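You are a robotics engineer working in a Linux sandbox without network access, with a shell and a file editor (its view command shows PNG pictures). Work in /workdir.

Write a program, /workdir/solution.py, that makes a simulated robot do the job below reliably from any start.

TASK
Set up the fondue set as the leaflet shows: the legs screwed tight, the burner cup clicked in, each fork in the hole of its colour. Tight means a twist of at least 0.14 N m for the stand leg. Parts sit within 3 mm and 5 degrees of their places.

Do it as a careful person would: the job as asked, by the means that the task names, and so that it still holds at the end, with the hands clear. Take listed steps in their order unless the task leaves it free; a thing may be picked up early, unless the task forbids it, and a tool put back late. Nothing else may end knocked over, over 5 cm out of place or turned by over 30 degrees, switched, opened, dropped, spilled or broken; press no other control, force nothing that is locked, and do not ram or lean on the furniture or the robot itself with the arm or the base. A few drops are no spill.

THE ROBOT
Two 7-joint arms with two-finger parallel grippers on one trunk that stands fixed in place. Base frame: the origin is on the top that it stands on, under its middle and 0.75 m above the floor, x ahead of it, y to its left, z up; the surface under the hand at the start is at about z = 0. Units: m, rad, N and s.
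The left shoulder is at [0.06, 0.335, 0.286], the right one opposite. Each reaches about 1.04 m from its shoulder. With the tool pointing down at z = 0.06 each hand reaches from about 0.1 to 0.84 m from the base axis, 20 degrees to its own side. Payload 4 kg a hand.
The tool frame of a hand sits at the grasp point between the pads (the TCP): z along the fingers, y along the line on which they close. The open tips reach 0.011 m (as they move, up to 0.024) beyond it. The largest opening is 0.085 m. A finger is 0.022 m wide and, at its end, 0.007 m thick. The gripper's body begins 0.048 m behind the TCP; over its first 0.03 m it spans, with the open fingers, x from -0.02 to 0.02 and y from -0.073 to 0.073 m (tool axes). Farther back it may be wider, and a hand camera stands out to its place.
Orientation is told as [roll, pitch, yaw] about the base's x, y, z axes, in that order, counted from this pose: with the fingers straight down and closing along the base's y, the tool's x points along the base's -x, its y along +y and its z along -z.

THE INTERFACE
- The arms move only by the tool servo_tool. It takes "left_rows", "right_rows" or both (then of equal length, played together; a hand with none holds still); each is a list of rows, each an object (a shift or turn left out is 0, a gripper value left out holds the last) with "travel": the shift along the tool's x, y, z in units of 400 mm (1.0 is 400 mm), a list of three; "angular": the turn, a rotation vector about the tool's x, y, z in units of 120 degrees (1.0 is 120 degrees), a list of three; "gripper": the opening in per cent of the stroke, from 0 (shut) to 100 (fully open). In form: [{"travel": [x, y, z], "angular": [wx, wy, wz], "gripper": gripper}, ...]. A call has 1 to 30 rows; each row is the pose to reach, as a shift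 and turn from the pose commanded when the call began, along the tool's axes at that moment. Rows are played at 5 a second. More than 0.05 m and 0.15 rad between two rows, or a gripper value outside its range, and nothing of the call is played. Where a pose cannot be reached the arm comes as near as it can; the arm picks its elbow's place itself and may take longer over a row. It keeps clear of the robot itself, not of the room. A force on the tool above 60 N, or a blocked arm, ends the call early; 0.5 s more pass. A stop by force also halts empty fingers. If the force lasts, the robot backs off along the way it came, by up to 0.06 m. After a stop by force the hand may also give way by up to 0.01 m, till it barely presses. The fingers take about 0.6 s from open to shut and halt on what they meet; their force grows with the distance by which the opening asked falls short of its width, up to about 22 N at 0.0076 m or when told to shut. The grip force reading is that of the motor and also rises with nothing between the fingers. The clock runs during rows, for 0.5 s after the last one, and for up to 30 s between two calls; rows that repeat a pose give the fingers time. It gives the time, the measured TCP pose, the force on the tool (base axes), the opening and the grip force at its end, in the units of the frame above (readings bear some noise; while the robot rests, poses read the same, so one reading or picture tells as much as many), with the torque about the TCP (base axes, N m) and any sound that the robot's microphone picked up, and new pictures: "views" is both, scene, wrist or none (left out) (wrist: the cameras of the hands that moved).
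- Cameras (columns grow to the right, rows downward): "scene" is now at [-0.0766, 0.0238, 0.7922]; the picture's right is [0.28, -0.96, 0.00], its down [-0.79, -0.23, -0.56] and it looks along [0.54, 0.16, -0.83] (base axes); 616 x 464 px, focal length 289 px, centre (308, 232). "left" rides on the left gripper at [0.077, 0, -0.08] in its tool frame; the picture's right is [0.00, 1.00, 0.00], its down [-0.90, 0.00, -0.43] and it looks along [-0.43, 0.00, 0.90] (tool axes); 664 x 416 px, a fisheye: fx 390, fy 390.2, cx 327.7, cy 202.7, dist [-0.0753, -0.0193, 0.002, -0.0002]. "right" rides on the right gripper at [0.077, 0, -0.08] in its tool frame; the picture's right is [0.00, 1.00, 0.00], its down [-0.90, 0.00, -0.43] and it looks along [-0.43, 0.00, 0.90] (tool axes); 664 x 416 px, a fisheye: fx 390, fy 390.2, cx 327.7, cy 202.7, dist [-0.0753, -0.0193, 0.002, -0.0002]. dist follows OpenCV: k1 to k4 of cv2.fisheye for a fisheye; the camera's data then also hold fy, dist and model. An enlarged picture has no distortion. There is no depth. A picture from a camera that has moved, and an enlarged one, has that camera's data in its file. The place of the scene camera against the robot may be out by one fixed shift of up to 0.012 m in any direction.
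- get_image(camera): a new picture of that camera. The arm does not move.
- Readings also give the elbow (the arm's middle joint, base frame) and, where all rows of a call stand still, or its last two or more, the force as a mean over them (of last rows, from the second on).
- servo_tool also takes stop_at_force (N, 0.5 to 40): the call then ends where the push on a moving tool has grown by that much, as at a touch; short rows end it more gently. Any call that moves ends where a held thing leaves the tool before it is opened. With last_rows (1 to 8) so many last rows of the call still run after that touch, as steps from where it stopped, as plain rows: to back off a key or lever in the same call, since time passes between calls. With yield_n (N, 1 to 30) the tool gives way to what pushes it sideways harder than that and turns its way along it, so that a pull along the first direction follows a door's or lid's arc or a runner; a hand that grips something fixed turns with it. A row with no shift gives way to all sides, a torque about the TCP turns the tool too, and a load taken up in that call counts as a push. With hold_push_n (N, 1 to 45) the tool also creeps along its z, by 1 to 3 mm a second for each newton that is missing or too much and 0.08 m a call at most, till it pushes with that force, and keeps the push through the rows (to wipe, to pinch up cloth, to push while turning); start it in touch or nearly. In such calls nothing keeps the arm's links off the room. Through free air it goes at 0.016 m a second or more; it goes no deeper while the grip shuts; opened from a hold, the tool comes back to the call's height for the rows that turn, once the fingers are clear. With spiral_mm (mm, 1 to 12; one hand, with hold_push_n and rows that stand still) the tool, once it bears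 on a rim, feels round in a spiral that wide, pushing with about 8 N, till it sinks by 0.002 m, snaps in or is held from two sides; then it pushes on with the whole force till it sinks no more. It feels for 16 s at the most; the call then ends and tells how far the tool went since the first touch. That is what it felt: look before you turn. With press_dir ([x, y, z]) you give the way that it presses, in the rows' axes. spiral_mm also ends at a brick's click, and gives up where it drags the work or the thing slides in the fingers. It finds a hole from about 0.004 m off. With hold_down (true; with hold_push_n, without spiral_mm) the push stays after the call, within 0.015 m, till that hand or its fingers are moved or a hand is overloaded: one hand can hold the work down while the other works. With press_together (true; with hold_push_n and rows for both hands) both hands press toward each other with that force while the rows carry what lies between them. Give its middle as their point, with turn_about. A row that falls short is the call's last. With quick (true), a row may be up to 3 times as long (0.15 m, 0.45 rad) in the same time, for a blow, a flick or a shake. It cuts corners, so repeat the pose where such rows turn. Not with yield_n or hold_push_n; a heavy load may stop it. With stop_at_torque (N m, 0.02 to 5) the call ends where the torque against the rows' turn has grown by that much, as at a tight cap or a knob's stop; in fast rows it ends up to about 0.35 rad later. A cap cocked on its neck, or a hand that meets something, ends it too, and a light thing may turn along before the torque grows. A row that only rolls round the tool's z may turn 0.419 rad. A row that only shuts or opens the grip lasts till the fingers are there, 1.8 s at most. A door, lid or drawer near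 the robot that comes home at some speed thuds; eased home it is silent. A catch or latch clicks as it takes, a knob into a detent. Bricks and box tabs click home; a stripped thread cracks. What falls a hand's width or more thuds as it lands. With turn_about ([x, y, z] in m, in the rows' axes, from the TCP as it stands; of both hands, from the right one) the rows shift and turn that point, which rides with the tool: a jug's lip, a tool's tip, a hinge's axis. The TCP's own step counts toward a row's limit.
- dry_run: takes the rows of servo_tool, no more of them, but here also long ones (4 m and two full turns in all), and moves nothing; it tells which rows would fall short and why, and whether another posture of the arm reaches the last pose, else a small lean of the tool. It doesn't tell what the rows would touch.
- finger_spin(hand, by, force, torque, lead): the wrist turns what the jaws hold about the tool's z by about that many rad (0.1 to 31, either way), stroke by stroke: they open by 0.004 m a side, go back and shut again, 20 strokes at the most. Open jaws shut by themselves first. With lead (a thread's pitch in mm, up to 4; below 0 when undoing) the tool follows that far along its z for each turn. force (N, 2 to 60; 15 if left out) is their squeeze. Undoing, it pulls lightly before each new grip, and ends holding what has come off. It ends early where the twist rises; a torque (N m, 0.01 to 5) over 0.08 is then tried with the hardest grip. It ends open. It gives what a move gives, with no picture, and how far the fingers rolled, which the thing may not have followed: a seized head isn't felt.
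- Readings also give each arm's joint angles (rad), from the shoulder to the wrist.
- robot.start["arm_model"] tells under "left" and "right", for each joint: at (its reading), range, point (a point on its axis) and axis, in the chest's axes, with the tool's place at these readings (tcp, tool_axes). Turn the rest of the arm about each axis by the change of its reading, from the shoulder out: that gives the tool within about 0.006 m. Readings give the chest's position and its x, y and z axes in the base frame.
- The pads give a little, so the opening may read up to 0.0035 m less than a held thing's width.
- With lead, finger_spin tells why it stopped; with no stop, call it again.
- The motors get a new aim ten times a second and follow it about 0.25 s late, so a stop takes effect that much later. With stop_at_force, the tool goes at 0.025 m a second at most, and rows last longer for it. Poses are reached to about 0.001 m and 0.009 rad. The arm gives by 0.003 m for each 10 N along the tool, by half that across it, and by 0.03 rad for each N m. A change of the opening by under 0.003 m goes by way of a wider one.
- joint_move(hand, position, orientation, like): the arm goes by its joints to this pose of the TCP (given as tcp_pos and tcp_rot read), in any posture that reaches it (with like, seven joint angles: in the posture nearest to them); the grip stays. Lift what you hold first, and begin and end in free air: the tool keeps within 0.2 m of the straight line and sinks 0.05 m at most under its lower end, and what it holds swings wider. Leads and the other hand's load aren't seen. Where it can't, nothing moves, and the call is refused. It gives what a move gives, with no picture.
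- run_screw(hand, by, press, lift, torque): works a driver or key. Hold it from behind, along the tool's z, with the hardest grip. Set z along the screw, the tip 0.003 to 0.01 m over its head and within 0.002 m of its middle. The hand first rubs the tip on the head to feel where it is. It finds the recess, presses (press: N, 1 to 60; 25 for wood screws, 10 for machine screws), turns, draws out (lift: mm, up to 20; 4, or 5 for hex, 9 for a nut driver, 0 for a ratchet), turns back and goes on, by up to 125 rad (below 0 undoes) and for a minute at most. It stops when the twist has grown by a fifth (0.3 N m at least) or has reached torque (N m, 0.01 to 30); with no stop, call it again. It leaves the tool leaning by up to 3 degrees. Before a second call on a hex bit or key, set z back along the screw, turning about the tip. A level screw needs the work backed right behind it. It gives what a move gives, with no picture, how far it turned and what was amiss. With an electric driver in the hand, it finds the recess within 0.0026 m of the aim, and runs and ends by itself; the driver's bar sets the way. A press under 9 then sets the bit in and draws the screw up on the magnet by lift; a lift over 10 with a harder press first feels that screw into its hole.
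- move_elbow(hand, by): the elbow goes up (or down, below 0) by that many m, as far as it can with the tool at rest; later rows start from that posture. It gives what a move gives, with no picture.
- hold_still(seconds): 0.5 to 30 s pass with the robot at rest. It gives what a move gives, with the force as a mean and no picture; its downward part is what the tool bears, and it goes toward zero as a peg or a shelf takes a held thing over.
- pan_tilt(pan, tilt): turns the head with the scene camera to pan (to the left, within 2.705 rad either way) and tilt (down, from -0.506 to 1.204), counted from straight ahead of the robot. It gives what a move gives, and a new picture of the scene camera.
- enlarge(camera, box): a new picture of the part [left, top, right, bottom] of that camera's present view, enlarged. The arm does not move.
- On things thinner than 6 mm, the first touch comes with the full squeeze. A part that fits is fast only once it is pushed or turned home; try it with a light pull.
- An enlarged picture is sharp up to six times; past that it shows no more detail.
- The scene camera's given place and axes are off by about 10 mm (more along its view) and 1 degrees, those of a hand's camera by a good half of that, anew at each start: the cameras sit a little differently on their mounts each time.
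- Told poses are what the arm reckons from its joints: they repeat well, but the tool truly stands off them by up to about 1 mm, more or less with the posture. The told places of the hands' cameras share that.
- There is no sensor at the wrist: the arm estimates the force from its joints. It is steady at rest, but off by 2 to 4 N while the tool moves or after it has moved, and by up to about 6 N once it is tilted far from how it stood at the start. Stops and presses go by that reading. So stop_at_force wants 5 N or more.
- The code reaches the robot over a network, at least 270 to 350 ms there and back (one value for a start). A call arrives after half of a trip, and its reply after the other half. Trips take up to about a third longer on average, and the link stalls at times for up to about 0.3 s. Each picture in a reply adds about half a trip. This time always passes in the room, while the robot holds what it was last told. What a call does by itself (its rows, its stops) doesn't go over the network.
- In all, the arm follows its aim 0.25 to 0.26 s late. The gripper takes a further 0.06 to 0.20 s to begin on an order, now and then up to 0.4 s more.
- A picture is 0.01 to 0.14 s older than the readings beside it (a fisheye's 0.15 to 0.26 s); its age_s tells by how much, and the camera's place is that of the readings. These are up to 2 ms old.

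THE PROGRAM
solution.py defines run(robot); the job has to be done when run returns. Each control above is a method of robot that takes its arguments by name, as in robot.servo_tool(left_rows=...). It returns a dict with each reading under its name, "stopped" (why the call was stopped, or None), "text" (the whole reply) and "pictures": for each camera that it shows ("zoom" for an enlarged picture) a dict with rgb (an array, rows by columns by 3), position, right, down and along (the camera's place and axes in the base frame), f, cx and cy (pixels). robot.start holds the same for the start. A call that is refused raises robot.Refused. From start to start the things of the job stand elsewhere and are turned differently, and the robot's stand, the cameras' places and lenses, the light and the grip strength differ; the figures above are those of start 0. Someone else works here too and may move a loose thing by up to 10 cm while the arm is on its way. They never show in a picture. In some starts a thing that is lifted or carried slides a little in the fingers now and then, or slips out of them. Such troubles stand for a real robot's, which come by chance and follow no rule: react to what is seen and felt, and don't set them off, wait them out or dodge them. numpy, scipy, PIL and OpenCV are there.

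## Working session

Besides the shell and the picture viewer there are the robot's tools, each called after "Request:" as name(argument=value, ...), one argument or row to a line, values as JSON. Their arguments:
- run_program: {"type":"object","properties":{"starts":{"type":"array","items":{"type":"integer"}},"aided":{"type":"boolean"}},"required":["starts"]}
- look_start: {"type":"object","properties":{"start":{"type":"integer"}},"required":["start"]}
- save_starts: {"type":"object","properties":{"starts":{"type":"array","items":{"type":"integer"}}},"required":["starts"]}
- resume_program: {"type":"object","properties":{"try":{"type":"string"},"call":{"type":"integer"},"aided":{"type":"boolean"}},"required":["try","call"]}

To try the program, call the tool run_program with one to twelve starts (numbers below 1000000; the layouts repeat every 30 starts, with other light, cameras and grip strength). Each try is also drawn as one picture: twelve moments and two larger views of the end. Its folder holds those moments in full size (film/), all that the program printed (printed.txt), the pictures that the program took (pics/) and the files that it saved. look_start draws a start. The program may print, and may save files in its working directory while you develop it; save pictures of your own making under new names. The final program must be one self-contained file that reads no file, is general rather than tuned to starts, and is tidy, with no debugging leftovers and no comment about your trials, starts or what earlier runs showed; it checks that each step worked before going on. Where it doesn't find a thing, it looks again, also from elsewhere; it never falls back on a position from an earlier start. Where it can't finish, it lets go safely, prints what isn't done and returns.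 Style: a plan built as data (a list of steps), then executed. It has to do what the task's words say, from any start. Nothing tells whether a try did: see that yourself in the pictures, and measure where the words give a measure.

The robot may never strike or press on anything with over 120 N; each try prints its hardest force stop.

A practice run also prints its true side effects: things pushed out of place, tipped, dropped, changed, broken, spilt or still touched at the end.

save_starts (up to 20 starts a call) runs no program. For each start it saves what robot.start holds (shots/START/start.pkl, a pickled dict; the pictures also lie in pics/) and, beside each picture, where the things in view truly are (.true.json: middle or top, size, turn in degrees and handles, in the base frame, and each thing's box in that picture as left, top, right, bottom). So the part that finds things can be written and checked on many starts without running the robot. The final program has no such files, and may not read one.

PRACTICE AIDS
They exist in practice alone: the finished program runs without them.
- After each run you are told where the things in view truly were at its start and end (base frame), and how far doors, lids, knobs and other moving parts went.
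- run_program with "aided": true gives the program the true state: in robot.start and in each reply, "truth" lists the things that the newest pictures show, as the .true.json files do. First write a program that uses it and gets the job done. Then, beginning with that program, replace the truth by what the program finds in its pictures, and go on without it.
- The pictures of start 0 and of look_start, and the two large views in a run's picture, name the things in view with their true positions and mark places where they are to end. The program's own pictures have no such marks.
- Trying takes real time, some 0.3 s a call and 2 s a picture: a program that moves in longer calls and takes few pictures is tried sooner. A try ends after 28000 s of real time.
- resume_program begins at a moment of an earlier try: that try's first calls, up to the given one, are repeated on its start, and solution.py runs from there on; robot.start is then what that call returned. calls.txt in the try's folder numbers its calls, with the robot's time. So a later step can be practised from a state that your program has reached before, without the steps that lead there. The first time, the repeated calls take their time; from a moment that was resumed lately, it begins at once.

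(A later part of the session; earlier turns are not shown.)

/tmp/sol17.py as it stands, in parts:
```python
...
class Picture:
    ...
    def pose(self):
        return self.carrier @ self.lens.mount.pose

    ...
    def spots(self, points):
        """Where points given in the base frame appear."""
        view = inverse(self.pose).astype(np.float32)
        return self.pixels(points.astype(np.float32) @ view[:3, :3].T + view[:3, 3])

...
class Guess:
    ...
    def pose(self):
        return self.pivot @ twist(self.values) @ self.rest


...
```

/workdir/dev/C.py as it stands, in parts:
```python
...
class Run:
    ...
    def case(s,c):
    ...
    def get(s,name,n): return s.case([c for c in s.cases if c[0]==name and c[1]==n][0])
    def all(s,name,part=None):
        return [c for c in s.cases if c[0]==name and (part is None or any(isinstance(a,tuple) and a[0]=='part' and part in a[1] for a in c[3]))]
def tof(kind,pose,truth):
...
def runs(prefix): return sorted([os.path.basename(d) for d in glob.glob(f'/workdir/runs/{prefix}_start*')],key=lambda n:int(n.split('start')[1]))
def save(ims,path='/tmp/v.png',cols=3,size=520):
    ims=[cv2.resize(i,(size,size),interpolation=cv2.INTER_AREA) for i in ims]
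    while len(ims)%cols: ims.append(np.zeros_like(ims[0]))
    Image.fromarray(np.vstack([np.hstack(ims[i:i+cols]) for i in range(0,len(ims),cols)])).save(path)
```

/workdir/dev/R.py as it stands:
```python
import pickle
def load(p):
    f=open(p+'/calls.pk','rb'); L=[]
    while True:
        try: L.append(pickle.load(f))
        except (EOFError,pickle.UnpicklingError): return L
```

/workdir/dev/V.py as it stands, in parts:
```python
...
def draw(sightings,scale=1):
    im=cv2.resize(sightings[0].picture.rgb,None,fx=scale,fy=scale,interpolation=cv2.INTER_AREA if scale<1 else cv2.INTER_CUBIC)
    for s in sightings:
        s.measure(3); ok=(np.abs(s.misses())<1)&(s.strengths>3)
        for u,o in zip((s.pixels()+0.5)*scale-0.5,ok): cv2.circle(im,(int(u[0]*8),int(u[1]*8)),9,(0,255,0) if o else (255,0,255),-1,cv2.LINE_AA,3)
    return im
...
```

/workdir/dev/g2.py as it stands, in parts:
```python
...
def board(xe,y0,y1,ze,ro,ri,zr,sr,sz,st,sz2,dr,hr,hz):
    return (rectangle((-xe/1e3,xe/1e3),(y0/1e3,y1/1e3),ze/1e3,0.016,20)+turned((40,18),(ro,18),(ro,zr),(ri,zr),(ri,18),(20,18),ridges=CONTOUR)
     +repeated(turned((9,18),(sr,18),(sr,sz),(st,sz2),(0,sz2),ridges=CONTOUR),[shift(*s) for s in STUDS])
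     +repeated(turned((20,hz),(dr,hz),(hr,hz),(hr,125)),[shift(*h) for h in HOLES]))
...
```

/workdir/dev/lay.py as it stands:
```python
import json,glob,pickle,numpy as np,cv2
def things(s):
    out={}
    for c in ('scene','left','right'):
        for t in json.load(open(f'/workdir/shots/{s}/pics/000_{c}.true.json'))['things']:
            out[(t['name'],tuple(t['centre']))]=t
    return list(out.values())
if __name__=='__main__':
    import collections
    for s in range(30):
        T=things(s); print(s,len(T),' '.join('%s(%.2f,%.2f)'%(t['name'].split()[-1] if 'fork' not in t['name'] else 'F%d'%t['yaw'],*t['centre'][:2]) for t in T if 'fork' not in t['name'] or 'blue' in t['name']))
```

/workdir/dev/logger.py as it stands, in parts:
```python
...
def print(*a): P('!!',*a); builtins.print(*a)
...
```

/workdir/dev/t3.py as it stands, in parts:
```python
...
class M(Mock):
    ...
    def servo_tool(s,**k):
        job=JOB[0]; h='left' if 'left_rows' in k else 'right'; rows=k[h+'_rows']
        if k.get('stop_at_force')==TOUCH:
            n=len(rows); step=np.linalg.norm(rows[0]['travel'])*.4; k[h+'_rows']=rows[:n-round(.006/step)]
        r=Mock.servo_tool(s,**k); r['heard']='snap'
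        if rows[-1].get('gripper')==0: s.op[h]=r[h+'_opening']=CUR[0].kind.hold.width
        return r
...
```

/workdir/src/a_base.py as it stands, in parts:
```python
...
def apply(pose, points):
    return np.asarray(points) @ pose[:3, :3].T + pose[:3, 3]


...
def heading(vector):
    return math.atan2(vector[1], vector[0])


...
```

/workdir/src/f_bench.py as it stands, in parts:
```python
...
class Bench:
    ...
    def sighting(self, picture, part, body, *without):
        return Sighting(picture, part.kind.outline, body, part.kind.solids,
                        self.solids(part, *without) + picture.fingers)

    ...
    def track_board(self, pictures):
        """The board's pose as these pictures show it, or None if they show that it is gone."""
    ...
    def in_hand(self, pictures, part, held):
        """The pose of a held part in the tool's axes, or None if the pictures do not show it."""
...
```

Request:
resume_program(
  try="018_start2",
  call=69,
  aided=true,
)

```text
start 2: the program ran to its end; ended at 359 s after 69 calls; force stops 0; side effects: fondue leg is still touched; picture: runs/022_start2/film.png
truly, at the start (base frame, m): red fondue fork middle [0.41, -0.386, 0.022], turned -89.0 degrees; yellow fondue fork middle [0.408, -0.29, 0.022], turned -89.0 degrees; green fondue fork middle [0.412, -0.45, 0.022], turned -89.0 degrees; blue fondue fork middle [0.409, -0.354, 0.022], turned -89.0 degrees; white fondue fork middle [0.409, -0.322, 0.022], turned -89.0 degrees; purple fondue fork middle [0.411, -0.418, 0.022], turned -89.0 degrees; fuel tin middle [0.174, -0.214, 0.019], turned -132.0 degrees; burner damper middle [0.191, -0.537, 0.009], turned -96.0 degrees; pot ring middle [0.191, 0.178, 0.008], turned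 -171.0 degrees; fondue pot middle [0.427, 0.192, 0.031], turned 80.0 degrees; dip crock middle [0.251, 0.388, 0.029], turned -79.0 degrees; fondue lid middle [0.425, -0.579, 0.019], turned 22.0 degrees; stand leg middle [0.182, -0.109, 0.047], turned -84.0 degrees; stand leg middle [0.251, -0.341, 0.047], turned -34.0 degrees; stand leg middle [0.16, -0.051, 0.047], turned 67.0 degrees; burner cup middle [0.208, -0.415, 0.012], turned 34.0 degrees
truly, at the end (base frame, m): red fondue fork middle [0.41, -0.386, 0.022], turned -89.0 degrees; yellow fondue fork middle [0.408, -0.29, 0.022], turned -89.0 degrees; green fondue fork middle [0.412, -0.45, 0.022], turned -89.0 degrees; blue fondue fork middle [0.409, -0.354, 0.022], turned -89.0 degrees; white fondue fork middle [0.409, -0.322, 0.022], turned -89.0 degrees; purple fondue fork middle [0.411, -0.418, 0.022], turned -89.0 degrees; fuel tin middle [0.174, -0.214, 0.019], turned -132.0 degrees; burner damper middle [0.191, -0.537, 0.009], turned -96.0 degrees; pot ring middle [0.191, 0.178, 0.008], turned -171.0 degrees; fondue pot middle [0.427, 0.192, 0.031], turned 80.0 degrees; dip crock middle [0.251, 0.388, 0.029], turned -79.0 degrees; fondue lid middle [0.425, -0.579, 0.019], turned 22.0 degrees; stand leg middle [0.471, -0.06, 0.065], turned -24.0 degrees; stand leg middle [0.251, -0.341, 0.047], turned -34.0 degrees; stand leg middle [0.16, -0.051, 0.047], turned 67.0 degrees; burner cup middle [0.208, -0.415, 0.012], turned 34.0 degrees
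 pan, tilt: [-0.134, 1.124]
fingers rolled: 6.004
strokes: 3 [('stand', 82.0)] [0.347, 1.0, -0.845, 1.335, 0.759, 1.14, 2.628]
[('stand', 82.0)] [1.157, 0.932, 0.784, 1.381, -0.689, 1.108, 1.529]
0.02 [('stand', 81.0)] 1.332 0.03 stopped in r
0.03 [('stand', 80.0)] 1.306 0.0 stopped in r
0.04 [('stand', 78.0)] 1.272 0.09 stopped in r
0.05 [('stand', 76.0)] 1.248 0.04 stopped in r
0.06 [('stand', 75.0)] 1.23 0.13 stopped in r
0.08 [('stand', 75.0)] 1.215 0.07 stopped in r
0.08 [('stand', 74.0)] 1.199 0.1 stopped in r
0.1 [('stand', 73.0)] 1.185 0.02 stopped in r
0.1 [('stand', 69.0)] 1.117 0.1 stopped in r
0.12 [('stand', 67.0)] 1.093 0.15 stopped in r
0.12 [('stand', 51.0)] 0.796 0.0 None
0.14 [('stand', 49.0)] 0.774 0.1 stopped in r
0.14 [('stand', 43.0)] 0.66 0.09 stopped in r
0.16 [('stand', 28.0)] 0.405 0.15 stopped in r
0.16 [('stand', 11.0)] 0.108 0.25 None
0.18 [('stand', -6.0)] -0.191 0.14 None
0.2 [('stand', -9.0)] -0.248 0.04 stopped in r
0.22 [('stand', -10.0)] -0.272 0.13 stopped in r
0.24 [('stand', -12.0)] -0.319 0.15 stopped in r
0.26 [('stand', -23.0)] -0.59 0.16 stopped in r
0.28 [('stand', -24.0)] -0.599 0.03 stopped in r
0.3 [('stand', -25.0)] -0.616 0.24 stopped in r
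```

```bash
cd /workdir; cat > solution.py <<'E'
import numpy as np
def run(robot):
    H='right'
    def rows(rs, **k): return robot.servo_tool(**{H + '_rows': rs}, **k)
    z0 = robot.start[H + '_tcp_pos'][2] + .008
    def back():
        r = rows([{'gripper': 30}])
        r = rows([{'travel': [0, 0, (r[H + '_tcp_pos'][2] - z0) / .4]}] * 2)
        return r
    for n in (10, 14, 17, 20, 23, 26):
        r = back(); f0 = r[H + '_wrist_force']
        r = rows([{'gripper': 0}]); z = r[H + '_tcp_pos'][2]
        r = rows([{'travel': [0, 0, .001 * k / .4]} for k in range(1, 15)], stop_at_force=n)
        print('stop', n, round(1e3 * (z - r[H + '_tcp_pos'][2]), 1), f0, r[H + '_wrist_force'], r[H + '_grasp_force'], str(r['stopped'])[:12])
    for n in (8, 12, 15, 18):
        r = back()
        r = rows([{'gripper': 0}]); z = r[H + '_tcp_pos'][2]
        for _ in range(2):
            r = rows([{}] * 4, hold_push_n=n)
            print('push', n, round(1e3 * (z - r[H + '_tcp_pos'][2]), 1), r[H + '_wrist_force'], r.get(H + '_mean force'))
            if z - r[H + '_tcp_pos'][2] > .008: break
    r = back()
    for n in (3, 4, 5):
        r = back()
        r = rows([{'travel': [0, 0, .001 * k / .4]} for k in range(1, 15)], stop_at_force=n - 2)
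        print('free', n - 2, str(r['stopped'])[:18])
E
```

```text
(no output)
```

Request:
resume_program(
  try="019_start4",
  call=65,
)

```text
start 4: the program ran to its end; ended at 340 s after 55 calls; force stops 0; side effects: none; picture: runs/023_start4/film.png
truly, at the start (base frame, m): red fondue fork middle [0.439, -0.429, 0.022], turned -89.0 degrees; yellow fondue fork middle [0.437, -0.333, 0.022], turned -89.0 degrees; green fondue fork middle [0.44, -0.493, 0.022], turned -89.0 degrees; blue fondue fork middle [0.438, -0.397, 0.022], turned -89.0 degrees; white fondue fork middle [0.437, -0.365, 0.022], turned -89.0 degrees; purple fondue fork middle [0.439, -0.461, 0.022], turned -89.0 degrees; fuel tin middle [0.181, -0.569, 0.019], turned 26.0 degrees; burner damper middle [0.255, -0.346, 0.009], turned 74.0 degrees; pot ring middle [0.142, 0.164, 0.008], turned 120.0 degrees; fondue pot middle [0.561, 0.298, 0.031], turned 122.0 degrees; dip crock middle [0.34, 0.37, 0.029], turned -44.0 degrees; fondue lid middle [0.432, -0.607, 0.019], turned -80.0 degrees; stand leg middle [0.255, -0.054, 0.047], turned 90.0 degrees; stand leg middle [0.128, -0.112, 0.047], turned -90.0 degrees; stand leg middle [0.343, 0.091, 0.047], turned -130.0 degrees; burner cup middle [0.236, -0.455, 0.012], turned -34.0 degrees
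truly, at the end (base frame, m): red fondue fork middle [0.439, -0.429, 0.022], turned -89.0 degrees; yellow fondue fork middle [0.437, -0.333, 0.022], turned -89.0 degrees; green fondue fork middle [0.44, -0.493, 0.022], turned -89.0 degrees; blue fondue fork middle [0.438, -0.397, 0.022], turned -89.0 degrees; white fondue fork middle [0.437, -0.365, 0.022], turned -89.0 degrees; purple fondue fork middle [0.439, -0.461, 0.022], turned -89.0 degrees; fuel tin middle [0.181, -0.569, 0.019], turned 26.0 degrees; burner damper middle [0.255, -0.346, 0.009], turned 74.0 degrees; pot ring middle [0.142, 0.164, 0.008], turned 120.0 degrees; fondue pot middle [0.561, 0.298, 0.031], turned 122.0 degrees; dip crock middle [0.34, 0.37, 0.029], turned -44.0 degrees; stand leg middle [0.255, -0.054, 0.047], turned 90.0 degrees; stand leg middle [0.128, -0.112, 0.047], turned -90.0 degrees; stand leg middle [0.471, -0.06, 0.065], turned -148.0 degrees; burner cup middle [0.236, -0.455, 0.012], turned -34.0 degrees; fondue base middle [0.396, -0.102, 0.064], turned -90.0 degrees
stop 10 0.0 [-1.0, 1.2, -1.7] [-1.5, 0.9, -0.9] 20.9 stopped in r
stop 14 2.5 [-1.8, 0.7, -1.4] [-1.2, 0.1, -0.5] 21.0 stopped in r
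stop 17 7.2 [-1.4, 1.3, -1.6] [-2.5, -0.9, 12.4] 20.9 None
stop 20 7.5 [-1.0, 0.5, -1.2] [-2.9, -1.9, 13.2] 20.8 None
stop 23 7.4 [-0.8, 1.0, -2.1] [-4.1, -2.6, 13.4] 20.5 None
stop 26 8.2 [0.1, 1.0, -1.1] [-2.8, -1.5, 11.5] 20.4 None
push 8 0.4 [-4.2, -1.2, 7.2] [-4.23, -1.35, 7.81]
push 8 0.4 [-4.0, -1.1, 7.6] [-4.13, -1.22, 7.89]
push 12 3.2 [-4.1, -1.2, 10.0] [-3.98, -1.38, 9.33]
push 12 3.4 [-4.2, -1.3, 11.0] [-4.47, -1.49, 11.72]
push 15 4.0 [-2.7, -0.8, 12.1] [-3.15, -0.69, 10.37]
push 15 7.0 [-2.9, -0.5, 12.7] [-3.05, -0.94, 12.74]
push 18 6.0 [-3.7, -0.9, 11.2] [-5.04, -1.42, 11.14]
push 18 11.7 [-2.9, 0.0, 12.8] [-3.72, -0.75, 12.75]
free 1 stopped in row 10 
free 2 stopped in row 7 (
free 3 None
```

```bash
cd /workdir
for s in 12 25 5; do echo "--- $s"; sed -n '/== put the pot on/,/== put the crock/p' runs/018_start$s/out.txt | cut -c1-190; done; sed -n '/== put the red/,$p' runs/018_start11/out.txt | cut -c1-200 | head -90
```

```text
--- 12
== put the pot on the ring #283 t 784.3 cpu 25
   choose_carry #283 right cost 0.9 tilt 0.08 at [472.5 139.9   0.0] cpu 0.9 
   search #286 found ['pot'] 0.99/133 0.22/134 0.18/135 0.07/138
   review #286 0.99 err [-25.4 -12.5  -0.5] lean 0.0/0 yaw 142.3/90.0  0.94/141
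   choose_carry #286 right cost 0.7 tilt 0.08 at [471.9 139.9   0.0] cpu 0.7 
   review #289 0.92 err [-24.9 -11.7  -0.5] lean 0.0/0 yaw 140.8/90.0  0.96/139
   pinpoint #291 True [-0.3  0.3  0.0  0.0  0.0  0.1] err [-24.9 -12.1  -0.5] lean 0.0/0 yaw 140.9/90.0 0.99/133
   in_hand #302 [-0.2  0.9  0.2  0.5 -0.2 -0.1] err [-27.5   2.2   2.3] lean 0.9/2 yaw 110.0/59.0 0.80/86 0.59/108
   track_board #302 [ 0.2 -0.3  0.3 -0.0 -0.0 -0.1] 0.89/217
   in_hand #307 [-0.1  0.4  0.2  0.2  0.0 -0.1] err [-27.6   2.7   2.2] lean 0.1/1 yaw 110.0/59.0 0.79/86 0.59/108
   track_board #307 [-0.1  0.1  0.3 -0.0 -0.0 -0.0] 0.91/173
 # 311 servo_tool 821.0 stopped in row 10 (right hand): force
   lower #311 short 1.1 F [ 0.3  0.4 -1.9] 
   track_board #315 [ 0.5  0.0  0.7 -0.0 -0.1  0.0] 0.87/270
   sits #315 True [ 0.5 -0.2 -0.0  0.0 -0.2  0.1] err [-27.0   2.7   0.1] lean 0.3/0 yaw 110.2/59.0 0.91/142 0.94/142
== put the crock into the pot #315 t 825.0 cpu 28
--- 25
== put the pot on the ring #281 t 788.5 cpu 28
   choose_carry #281 right cost 0.9 tilt 0.08 at [471.3 170.9   0.0] cpu 0.7 
   search #284 found ['pot'] 0.98/133 0.98/133 0.34/135
   review #284 0.98 err [-20.4  -7.0  -0.5] lean 0.0/0 yaw 127.1/89.0  0.91/156
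   choose_carry #284 right cost 0.7 tilt 0.08 at [470.9 171.5   0.0] cpu 0.6 
   search #287 found ['pot'] 0.98/132 0.29/134 0.43/136 0.17/132
   review #287 0.98 err [-16.3  -4.4  -0.5] lean 0.0/0 yaw 118.7/89.0  0.95/138
   choose_carry #287 right cost 0.7 tilt 0.08 at [471.1 171.5   0.0] cpu 0.5 
   review #290 0.96 err [-16.7  -5.2  -0.5] lean 0.0/0 yaw 119.8/89.0  0.96/137
   pinpoint #292 True [ 0.7 -0.4  0.0  0.0  0.0 -0.1] err [-16.7  -4.4  -0.5] lean 0.0/0 yaw 119.7/89.0 0.99/132
   in_hand #303 [-0.0  1.0  0.1  0.1 -0.6 -0.2] err [-16.2  -1.3   2.1] lean 0.8/1 yaw 110.1/79.0 0.70/88 0.57/107
   track_board #303 [ 0.0 -0.2  0.2 -0.0  0.0  0.0] 0.90/212
   in_hand #308 [-0.1  0.4  0.2  0.2  0.0  0.0] err [-17.0  -0.4   1.4] lean 0.1/1 yaw 110.2/79.0 0.71/96 0.58/116
   track_board #308 [ 0.3  0.1  0.4 -0.0 -0.0 -0.1] 0.87/158
 # 312 servo_tool 830.6 stopped in row 11 (right hand): force
   lower #312 short 0.7 F [-0.1  0.3 -2.7] 
   track_board #316 [ 0.0 -0.1  0.6 -0.0 -0.0  0.0] 0.86/265
   sits #316 True [-0.0  0.0 -0.2  0.0 -0.1 -1.0] err [-17.1  -1.3  -0.2] lean 0.1/0 yaw 109.2/79.0 0.86/144 0.89/144
== put the crock into the pot #316 t 834.2 cpu 31
--- 5
== put the pot on the ring #301 t 876.5 cpu 31
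   choose_carry #301 left cost 1.0 tilt 0.08 at [469.0 214.7   0.0] cpu 0.8 
   review #305 0.93 err [-0.0  0.4 -0.5] lean 0.0/0 yaw 88.1/88.0  0.97/153
   pinpoint #307 True [-0.2 -0.0  0.0  0.0  0.0  0.2] err [-0.2  0.2 -0.5] lean 0.0/0 yaw 88.3/88.0 0.90/150
   in_hand #318 [ 0.9  1.2 -1.4  1.8 -0.5  1.8] err [-2.0  0.6  3.7] lean 1.6/2 yaw 111.4/110.0 0.53/95 0.49/126
   track_board #318 [-0.1  0.2  0.3 -0.0 -0.0 -0.5] 0.66/80
   in_hand #323 [-0.4 -0.6 -1.6 -0.8  0.4  0.8] err [-3.0  0.2  2.2] lean 0.8/3 yaw 110.0/107.0 0.59/97 0.51/127
   track_board #323 [ 0.4  0.2  0.6 -0.0  0.0  0.2] 0.84/70
 # 327 servo_tool 918.0 stopped in row 12 (left hand): force
   lower #327 short -0.5 F [ 1.4 -1.5 -2.5] 
   track_board #331 [-0.2  0.0  0.5 -0.0 -0.0  0.2] 0.75/158
   sits #331 True [ 0.9 -0.2 -0.3  0.1  0.0  0.6] err [-2.5 -0.3 -0.3] lean 0.1/0 yaw 110.3/107.0 0.84/150 0.86/150
== put the crock into the pot #331 t 921.8 cpu 32
== put the red fork into its hole #380 t 969.0 cpu 31
   choose_carry #380 right cost 3.5 tilt 0.38 at [ 353.4 -339.5   22.0] cpu 2.0 
   review #383 0.72 err [ 0.2 -0.6 -0.0] lean 90.0/90  0.83/95 0.89/96 0.86/95 0.94/95
   pinpoint #385 True [-0.1 -1.2 -0.3 -0.3  0.2 -0.0] err [ 0.0 -0.3 -0.7] lean 89.7/90 0.91/94
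 # 395 REFUSED joint_move was refused: it found no way there; nothing moved
   in_hand #399 [ 0.7 -0.5 -1.1 -0.0 -0.4 -0.1] err [ 0.1 -0.1 -0.3] lean 0.3/0 0.81/93 0.77/93
   track_board #399 [ 0.7 -0.3 -0.0  0.0 -0.0 -0.3] 0.92/36
   in_hand #404 [ 0.0  2.9 -0.2  1.1 -0.0  0.0] err [ 0.9 -0.0 -1.3] lean 0.8/0 0.80/93 0.74/93
   track_board #404 [ 0.2  0.1  0.0  0.0 -0.0 -0.1] 0.80/44
 # 408 servo_tool 1023.2 stopped in row 30 (right hand): force
   lower #408 short -1.8 F [ 2.2 -1.1  0.5] 
   track_board #412 [-1.5  0.6 -0.8  0.1  0.0  0.4] 0.84/235
   sits #412 True [-1.3  1.9 -0.8  0.3  0.4 -0.0] err [-0.6  1.1 -1.2] lean 0.6/0 0.92/71 0.96/71
== put the yellow fork into its hole #412 t 1027.0 cpu 34
   choose_carry #412 right cost 4.3 tilt 0.20 at [ 393.1 -252.1   22.0] cpu 2.6 
   review #417 0.96 err [ 0.4 -0.6 -0.0] lean 90.0/90  0.90/97 0.91/97 0.91/97 0.89/98
   pinpoint #419 True [ 0.1  0.2  0.0  0.0 -0.0  0.0] err [ 0.5 -0.6  0.2] lean 90.0/90 0.84/101
   in_hand #430 [-0.5  2.0 -0.1  1.2  0.1 -0.1] err [ 0.7 -0.9  0.6] lean 1.1/0 0.82/102 0.84/102
   track_board #430 [0.0 0.0 0.0 0.0 0.0 0.0] 
   in_hand #435 [-0.1 -0.1  0.0 -0.0  0.1  0.0] err [ 0.7 -0.5  0.6] lean 0.7/2 0.82/102 0.88/102
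   track_board #435 [ 0.4  0.2 -0.5  0.0 -0.0 -0.2] 0.87/87
 # 439 servo_tool 1072.3 stopped in row 4 (right hand): force
   lower #439 short 102.1 F [ 3.0 -1.1  0.4] 
   in_hand #445 [ 0.0  0.2 -0.0  0.1  0.0  0.0] err [ 1.3 -0.8 -0.1] lean 0.2/1 0.84/102 0.85/102
   track_board #445 [ 0.6 -0.3 -0.8  0.1 -0.0 -0.0] 0.88/90
 # 449 servo_tool 1082.8 stopped in row 4 (right hand): force
   lower #449 short 102.4 F [ 1.7 -0.5 -0.6] 
 # 450 servo_tool 1095.1 the right tool went since the first touch: [0.0027, 0.0011, -0.0798]
   in_hand #456 [ 0.4  1.0  0.1  0.5 -0.1  0.0] err [ 0.1 -0.4  0.6] lean 0.6/1 0.87/102 0.90/102
   track_board #456 [-0.3  0.1 -0.4  0.0 -0.0 -0.1] 0.87/90
 # 460 servo_tool 1108.8 stopped in row 4 (right hand): force
   lower #460 short 102.2 F [ 2.1 -1.3  2.1] 
 # 461 servo_tool 1119.0 the right tool went since the first touch: [0.002, -0.0007, -0.08]
   in_hand #467 [-0.3  0.9 -0.1  0.3  0.1  0.0] err [ 0.6 -0.9 -0.1] lean 0.5/1 0.84/102 0.84/102
   track_board #467 [-0.0  0.4 -0.5  0.0 -0.0  0.1] 0.92/90
 # 471 servo_tool 1132.7 stopped in row 4 (right hand): force
   lower #471 short 101.9 F [ 2.0 -1.1 -0.6] 
 # 472 servo_tool 1145.0 the right tool went since the first touch: [0.0, -0.0047, -0.0801]
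!! put the yellow fork into its hole: the right hand fell short by 0.020 m: no stop
 # 476 joint_move 1157.8 heard: thud
 # 479 servo_tool 1167.6 stopped in row 20 (right hand): force
   lower #479 short 6.1 F [ 4.1 -0.4  0.3] 
   choose_carry #481 right cost 1.8 tilt 0.38 at [364.1 449.5   6.5] cpu 0.5 
   review #484 0.83 err [ 0.0 -1.8  0.5] lean 90.0/90  0.83/95
   pinpoint #486 True [ 0.3 -1.9 -0.2  0.1 -0.3 -0.0] err [-0.1 -1.6 -1.6] lean 90.1/90 0.88/98
   in_hand #500 [-0.8  0.2 -0.3  0.2  0.4  0.1] err [-0.3  0.8  0.7] lean 0.5/0 0.77/98 0.77/98
   track_board #500 None 0.07/122 0.23/31
!! put the yellow fork into its hole: the board is not where it was
!! put the yellow fork into its hole: the right hand fell short by 0.018 m: no stop
 # 510 servo_tool 1225.8 stopped in row 7 (right hand): force
   lower #510 short 44.8 F [ 1.1  0.2 -0.4] 
   track_board #516 None 0.13/277 0.32/178
   track_board #519 None 0.18/292 0.15/297
   track_board #522 None 0.14/299 0.17/307
!! Stopped: the board was not found again. Not done: put the yellow fork into its hole; put the green fork into its hole; put the blue fork into its hole; put the white fork into its hole; put the pur
```

```bash
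cd /workdir/dev; python3 - <<'E'
from C import *
R=Run('018_start12'); ims=[]
b,a,t=R.get('review',286); p=a[0]
ims.append(draw([b.sighting(p,a[1],lambda:a[1].pose)]))
print(a[1].pose[:3,3],np.degrees(heading(a[1].pose[:,0])))
b,a,t=R.get('pinpoint',291); ims.append(draw([b.sighting(a[0],a[1],lambda:a[1].pose)]))
b,a,t=R.get('in_hand',302); ims+= [draw([b.sighting(p,a[1],lambda:p.carrier@a[2])]) for p in a[0]]
b,a,t=R.get('sits',315); ims+= [draw([b.sighting(p,a[1],lambda:a[1].pose)]) for p in a[0]]
save(ims)
E
```

```text
[0.47 0.14 0.  ] 155.21542431274318
```

View /tmp/v.png

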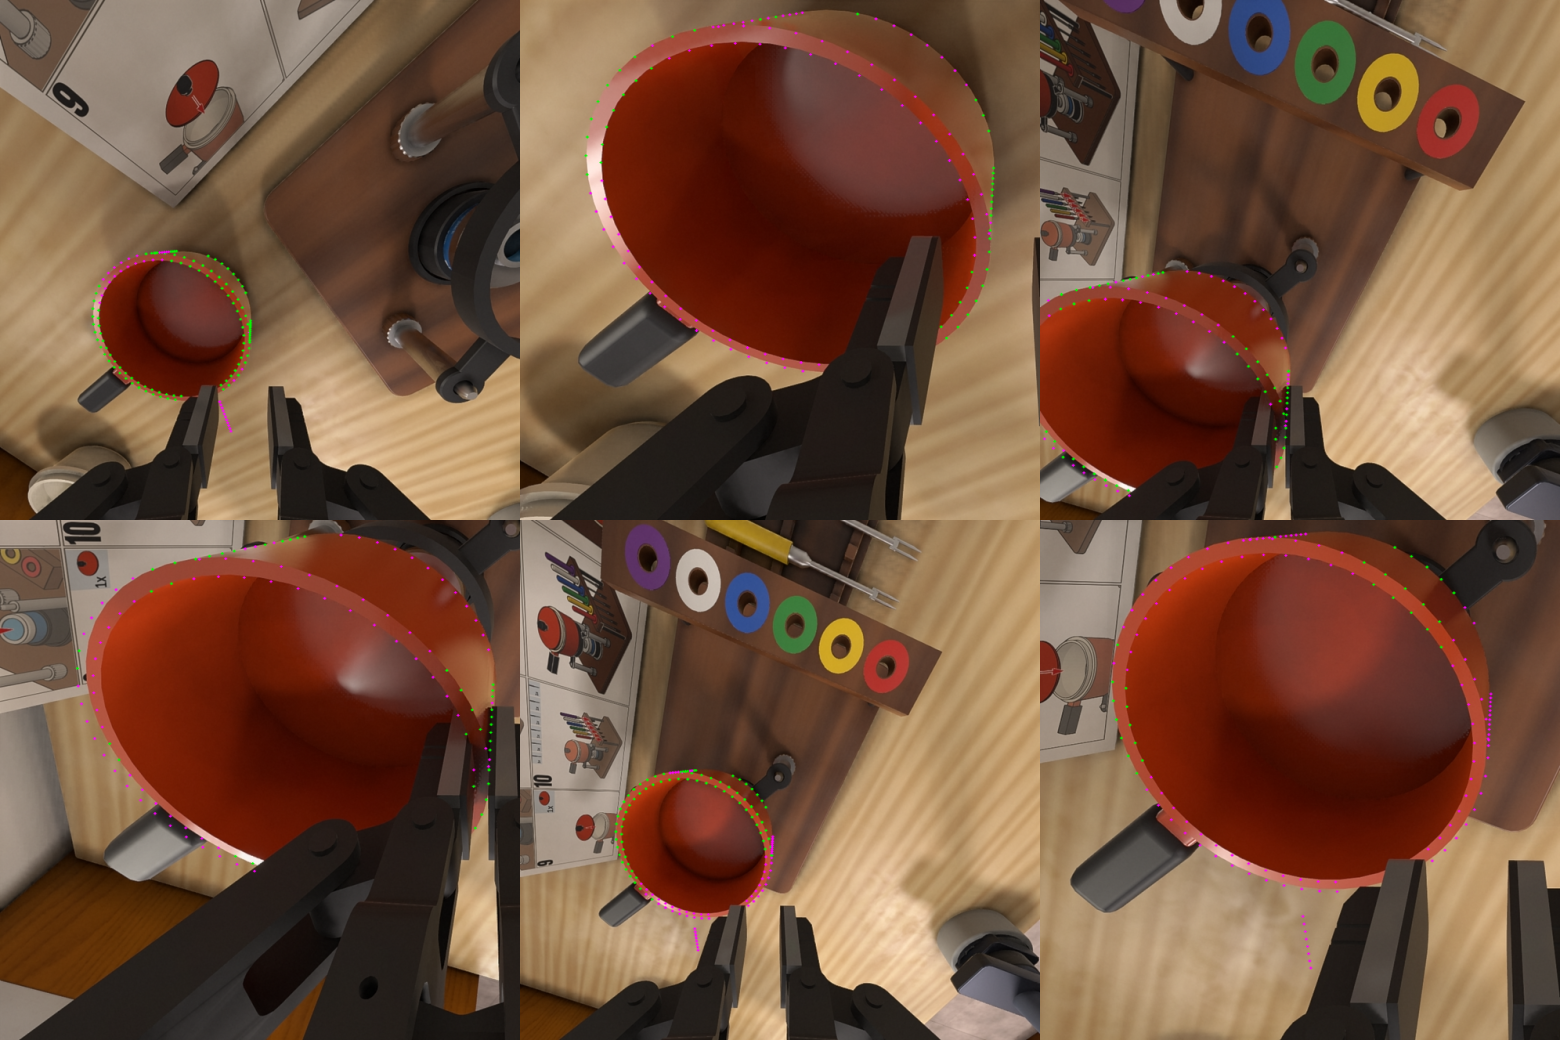

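```bash
cd /workdir/dev; cat S.py | head -60; python3 - <<'E'
from C import *
ims=[]
for name in ['018_start5','018_start7','018_start0']:
    R=Run(name)
    for kind in ('pinpoint','sits'):
        c=[c for c in R.all(kind,'pot') if any(a==('part','pot') for a in c[3] if isinstance(a,tuple) and a[0]=='part')][0]
        b,a,t=R.case(c); p=a[0] if kind=='pinpoint' else a[0][1]
        part=a[1]; tt=[x for x in t if x['name']=='fondue pot'][0]
        (b.pinpoint if kind=='pinpoint' else b.sits)(*a)
        print(name,kind,np.degrees(heading(part.pose[:,0])),tt['yaw'],tt['size'],tt['centre'])
        im=draw([b.sighting(p,part,lambda:part.pose)])
        px=p.spots(apply(part.pose,np.array([[.09,0,.05]])))[0]*im.shape[0]/p.size[1]; h=int(130*im.shape[0]/p.size[1])
        im=cv2.copyMakeBorder(im,h,h,h,h,0); x,y=np.clip(px.astype(int),0,im.shape[0]-2*h); ims.append(im[y:y+2*h,x:x+2*h])
save(ims)
E
```

```text
import sys; sys.path.insert(0,'/workdir/dev')
from V import *
from lay import things
for f in ('f_bench',): exec(open(f'/workdir/src/{f}.py').read())
KN={'stand leg':LEG,'burner cup':CUP,'fuel tin':TIN,'burner damper':DAMPER,'pot ring':RING,'fondue pot':POT,'dip crock':CROCK,'fondue lid':LID}
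def truth_pose(t):
    k=KN.get(t["name"]) or FORKS[FORK_COLOURS.index(t["name"].split()[0])]; c=np.array(t['centre']); yaw=np.radians(t['yaw'])
    if k in FORKS: return k,shift(*c)@turn(Z,yaw)@turn(X,-np.radians(t['tilt']))@shift(z=-0.0885)
    T=shift(c[0],c[1],t['foot_top_z'][0])@turn(Z,yaw)
    if k is POT: T=T@shift(-0.032)
    if k is RING: T=T@turn(Z,np.pi/2)@shift(-0.0185)
    return k,T
STARTS=(0,3,5,8,10,12,16,19,20,24,27,29)
def survey(s,tags=('survey',)):
    D=pickle.load(open(f'/workdir/runs/016_start{s}/log.pkl','rb')); LN=lenses(shot(s))
    for n,l in LN.items(): l.mount=Guess(D['mounts'][n],[.005]*3+[.01]*3)
    pics=[Picture(e['data'],LN[e['lens']],e['carrier'],e['opening']) for e in D['log'] if e['tag'] in tags]
    T={}
    for e in D['log']:
        for t in e['truth'] or []: T[t['name'],tuple(t['centre'])]=t
    b=Bench([]); b.board.pose=D['board']; b.leaflet.pose=D['leaflet']
    return b,pics,[Part(t['name'],*truth_pose(t)) for t in T.values() if t['name'] in KN or 'fondue fork' in t['name']],T
018_start5 pinpoint 88.32699035585657 88.0 [0.18, 0.116, 0.061] [0.47, 0.246, 0.031]
018_start5 sits 109.7530008586029 107.0 [0.18, 0.116, 0.061] [0.387, 0.021, 0.136]
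018_start7 pinpoint 91.58961687793173 92.0 [0.18, 0.116, 0.061] [0.415, 0.185, 0.031]
018_start7 sits 109.22048567084558 108.0 [0.18, 0.116, 0.061] [0.388, -0.03, 0.136]
018_start0 pinpoint 85.71817283751001 86.0 [0.18, 0.116, 0.061] [0.448, 0.371, 0.031]
018_start0 sits 109.91098640581956 111.0 [0.18, 0.116, 0.061] [0.383, 0.171, 0.136]
```

View /tmp/v.png

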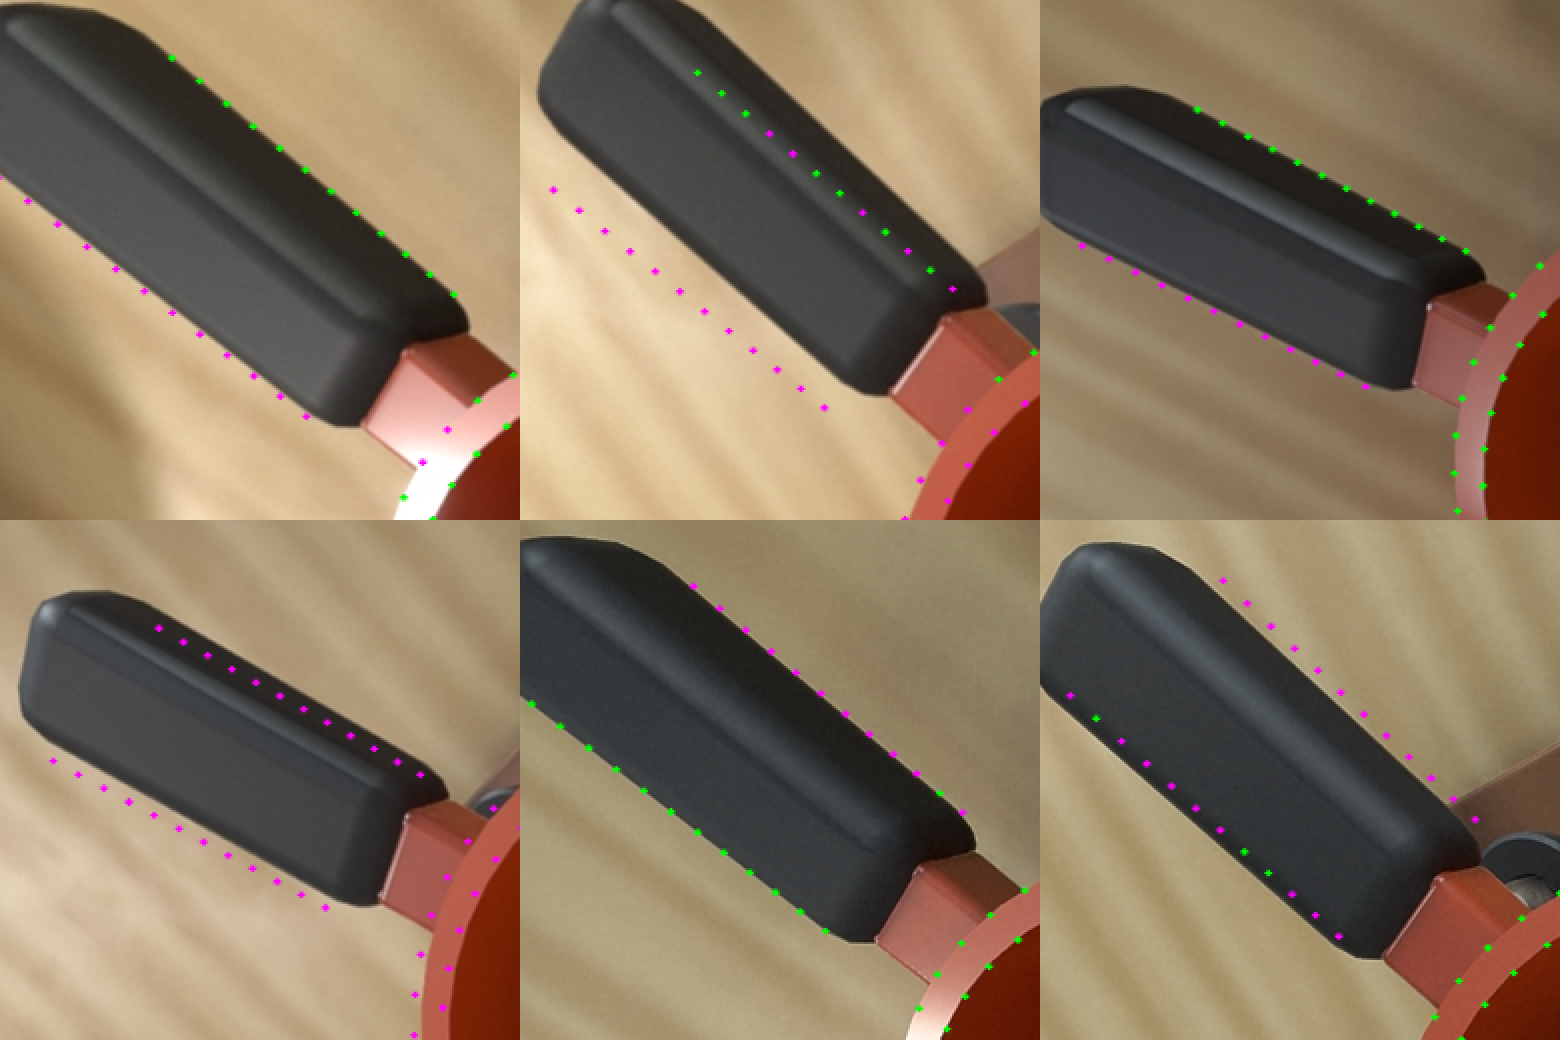

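```bash
cd /workdir/dev; python3 - <<'E'
from C import *
for name in runs('018')+runs('017'):
    try: R=Run(name)
    except Exception as e: print(name,e); continue
    txt=open(R.dir+'/out.txt').read().split('\n')
    cs=R.all('in_hand','fork')
    low=[(int(l.split('#')[1].split()[0]),float(l.split('short')[1].split()[0])) for l in txt if l.startswith('   lower')]
    s=''
    for i,c in enumerate(cs):
        nxt=[l for l in low if c[1]<l[0]<=c[1]+5]
        if not nxt or (i+1<len(cs) and cs[i+1][1]<nxt[0][0]): continue
        held=c[3][2]; ax=held[:3,2]
        s+=' | %s ax %.2f %.2f %.2f %.0f'%(c[3][1][1][:3],*ax,nxt[0][1])
    print(name[4:],s)
E
```

```text
start0  | red ax 0.93 0.00 -0.37 -0 | yel ax -0.98 0.00 -0.18 102 | yel ax -0.98 0.00 -0.18 102 | yel ax -0.98 -0.00 -0.17 0 | gre ax 0.93 0.00 -0.37 -0 | blu ax -0.94 0.00 -0.35 102 | blu ax -0.94 0.00 -0.35 102 | blu ax -0.94 0.00 -0.34 102 | blu ax -0.94 0.00 -0.34 102 | blu ax -0.93 0.01 -0.37 -0 | whi ax 0.93 0.00 -0.37 0 | pur ax 0.93 -0.00 -0.38 0
start1  | red ax 0.93 -0.00 -0.36 -1 | yel ax 0.93 -0.00 -0.37 -2 | gre ax 0.93 -0.00 -0.37 -1 | blu ax -0.93 -0.00 -0.37 -0 | whi ax 0.93 -0.00 -0.36 101 | whi ax 0.93 -0.00 -0.36 -0 | pur ax 0.93 0.00 -0.35 -1
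start2  | red ax 0.93 -0.00 -0.36 100 | red ax 0.93 -0.00 -0.36 100 | yel ax 0.93 -0.00 -0.36 100 | yel ax 0.93 -0.00 -0.36 -2 | gre ax 0.93 -0.00 -0.37 -2 | blu ax 0.93 -0.00 -0.37 -2 | whi ax 0.93 -0.00 -0.37 -0 | pur ax 0.93 -0.01 -0.36 -1
start4 
start5  | red ax 0.93 -0.00 -0.36 -1 | yel ax -0.98 0.01 -0.18 1 | gre ax 0.93 -0.00 -0.37 -2 | blu ax 0.93 0.00 -0.37 -1 | whi ax 0.93 -0.00 -0.37 -1 | pur ax 0.93 -0.00 -0.37 -0
start7  | red ax 0.98 -0.00 -0.20 -2 | yel ax 0.98 -0.00 -0.19 -2 | gre ax 0.93 0.00 -0.37 -2 | blu ax 0.93 -0.00 -0.37 -2 | whi ax 0.93 0.00 -0.38 -1 | pur ax 0.93 -0.00 -0.37 -1
start8  | red ax 0.94 0.00 -0.35 100 | red ax 0.94 0.00 -0.35 -1 | yel ax 0.94 0.00 -0.34 -2 | gre ax 0.94 0.00 -0.35 -1 | blu ax 0.93 0.00 -0.38 -0 | whi ax 0.93 0.00 -0.37 0 | pur ax 0.94 0.00 -0.35 -2
start9  | red ax 0.93 0.00 -0.36 -2 | yel ax 0.98 -0.00 -0.20 -2 | gre ax 0.93 0.00 -0.37 -9 | blu ax 0.93 0.00 -0.37 -1 | whi ax 0.93 -0.00 -0.37 0 | pur ax 0.93 -0.00 -0.37 -0
start10  | red ax 0.93 0.00 -0.37 -2 | yel ax 0.93 0.00 -0.36 -2 | gre ax 0.93 0.00 -0.37 -2 | blu ax 0.93 0.01 -0.37 -1 | whi ax 0.93 0.00 -0.37 -0 | pur ax 0.93 0.00 -0.37 -1
start11  | red ax 0.93 0.00 -0.36 -2 | yel ax -0.98 0.00 -0.18 102 | yel ax -0.98 0.00 -0.18 102 | yel ax -0.98 0.00 -0.18 102 | yel ax -0.99 0.00 -0.17 102
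start12  | red ax 0.93 -0.00 -0.37 -1 | yel ax 0.98 -0.00 -0.19 -1 | gre ax 0.93 -0.00 -0.36 -2 | blu ax 0.93 -0.00 -0.37 -1 | whi ax -0.93 0.01 -0.36 0 | pur ax 0.93 0.00 -0.36 0
start25  | red ax 0.93 -0.00 -0.36 -1 | yel ax 0.98 -0.00 -0.19 -1 | gre ax 0.98 0.00 -0.20 -1 | blu ax 0.93 0.00 -0.37 -1 | whi ax 0.93 -0.00 -0.37 0 | pur ax 0.93 -0.00 -0.36 -1
017_start3 [Errno 2] No such file or directory: '/workdir/runs/017_start3/cases.pk'
017_start6 [Errno 2] No such file or directory: '/workdir/runs/017_start6/cases.pk'
017_start9 [Errno 2] No such file or directory: '/workdir/runs/017_start9/cases.pk'
```

```bash
cd /workdir/dev; python3 - <<'E'
from C import *
ims=[]
for name,col in (('018_start11','yellow'),('018_start2','red'),('018_start8','red')):
    R=Run(name); c=R.all('in_hand',col)[1]
    b,a,t=R.case(c); held=b.in_hand(*a); T=a[0][0].carrier@held
    b.track_board(a[0])
    for p in a[0]:
        ims.append(draw([b.sighting(p,a[1],lambda:T),b.sighting(p,b.board,lambda:b.board.pose)]))
    print(name,c[1],held[:3,3],T[:3,3],tof(a[1].kind,T,t))
save(ims[::2]+ims[1::2],size=600)
E
```

```text
018_start11 435 [ 0.13 -0.    0.04] [ 0.35 -0.16  0.14] ({'name': 'yellow fondue fork', 'centre': [0.347, -0.164, 0.224], 'size': [0.013, 0.013, 0.177], 'yaw': 29.0, 'tilt': 2, 'foot_top_z': [0.135, 0.313]}, array([ 0.66, -0.53,  0.6 ]))
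018_start2 450 [-0.12  0.    0.06] [ 0.32 -0.21  0.14] ({'name': 'red fondue fork', 'centre': [0.317, -0.214, 0.226], 'size': [0.013, 0.013, 0.177], 'yaw': 45.0, 'tilt': 1, 'foot_top_z': [0.137, 0.314]}, array([ 0.27, -0.06, -1.53]))
018_start8 412 [-0.12 -0.    0.06] [ 0.32 -0.02  0.14] ({'name': 'red fondue fork', 'centre': [0.317, -0.015, 0.224], 'size': [0.013, 0.013, 0.177], 'yaw': 45.0, 'tilt': 1, 'foot_top_z': [0.136, 0.313]}, array([-0.13, -0.83, -0.46]))
```

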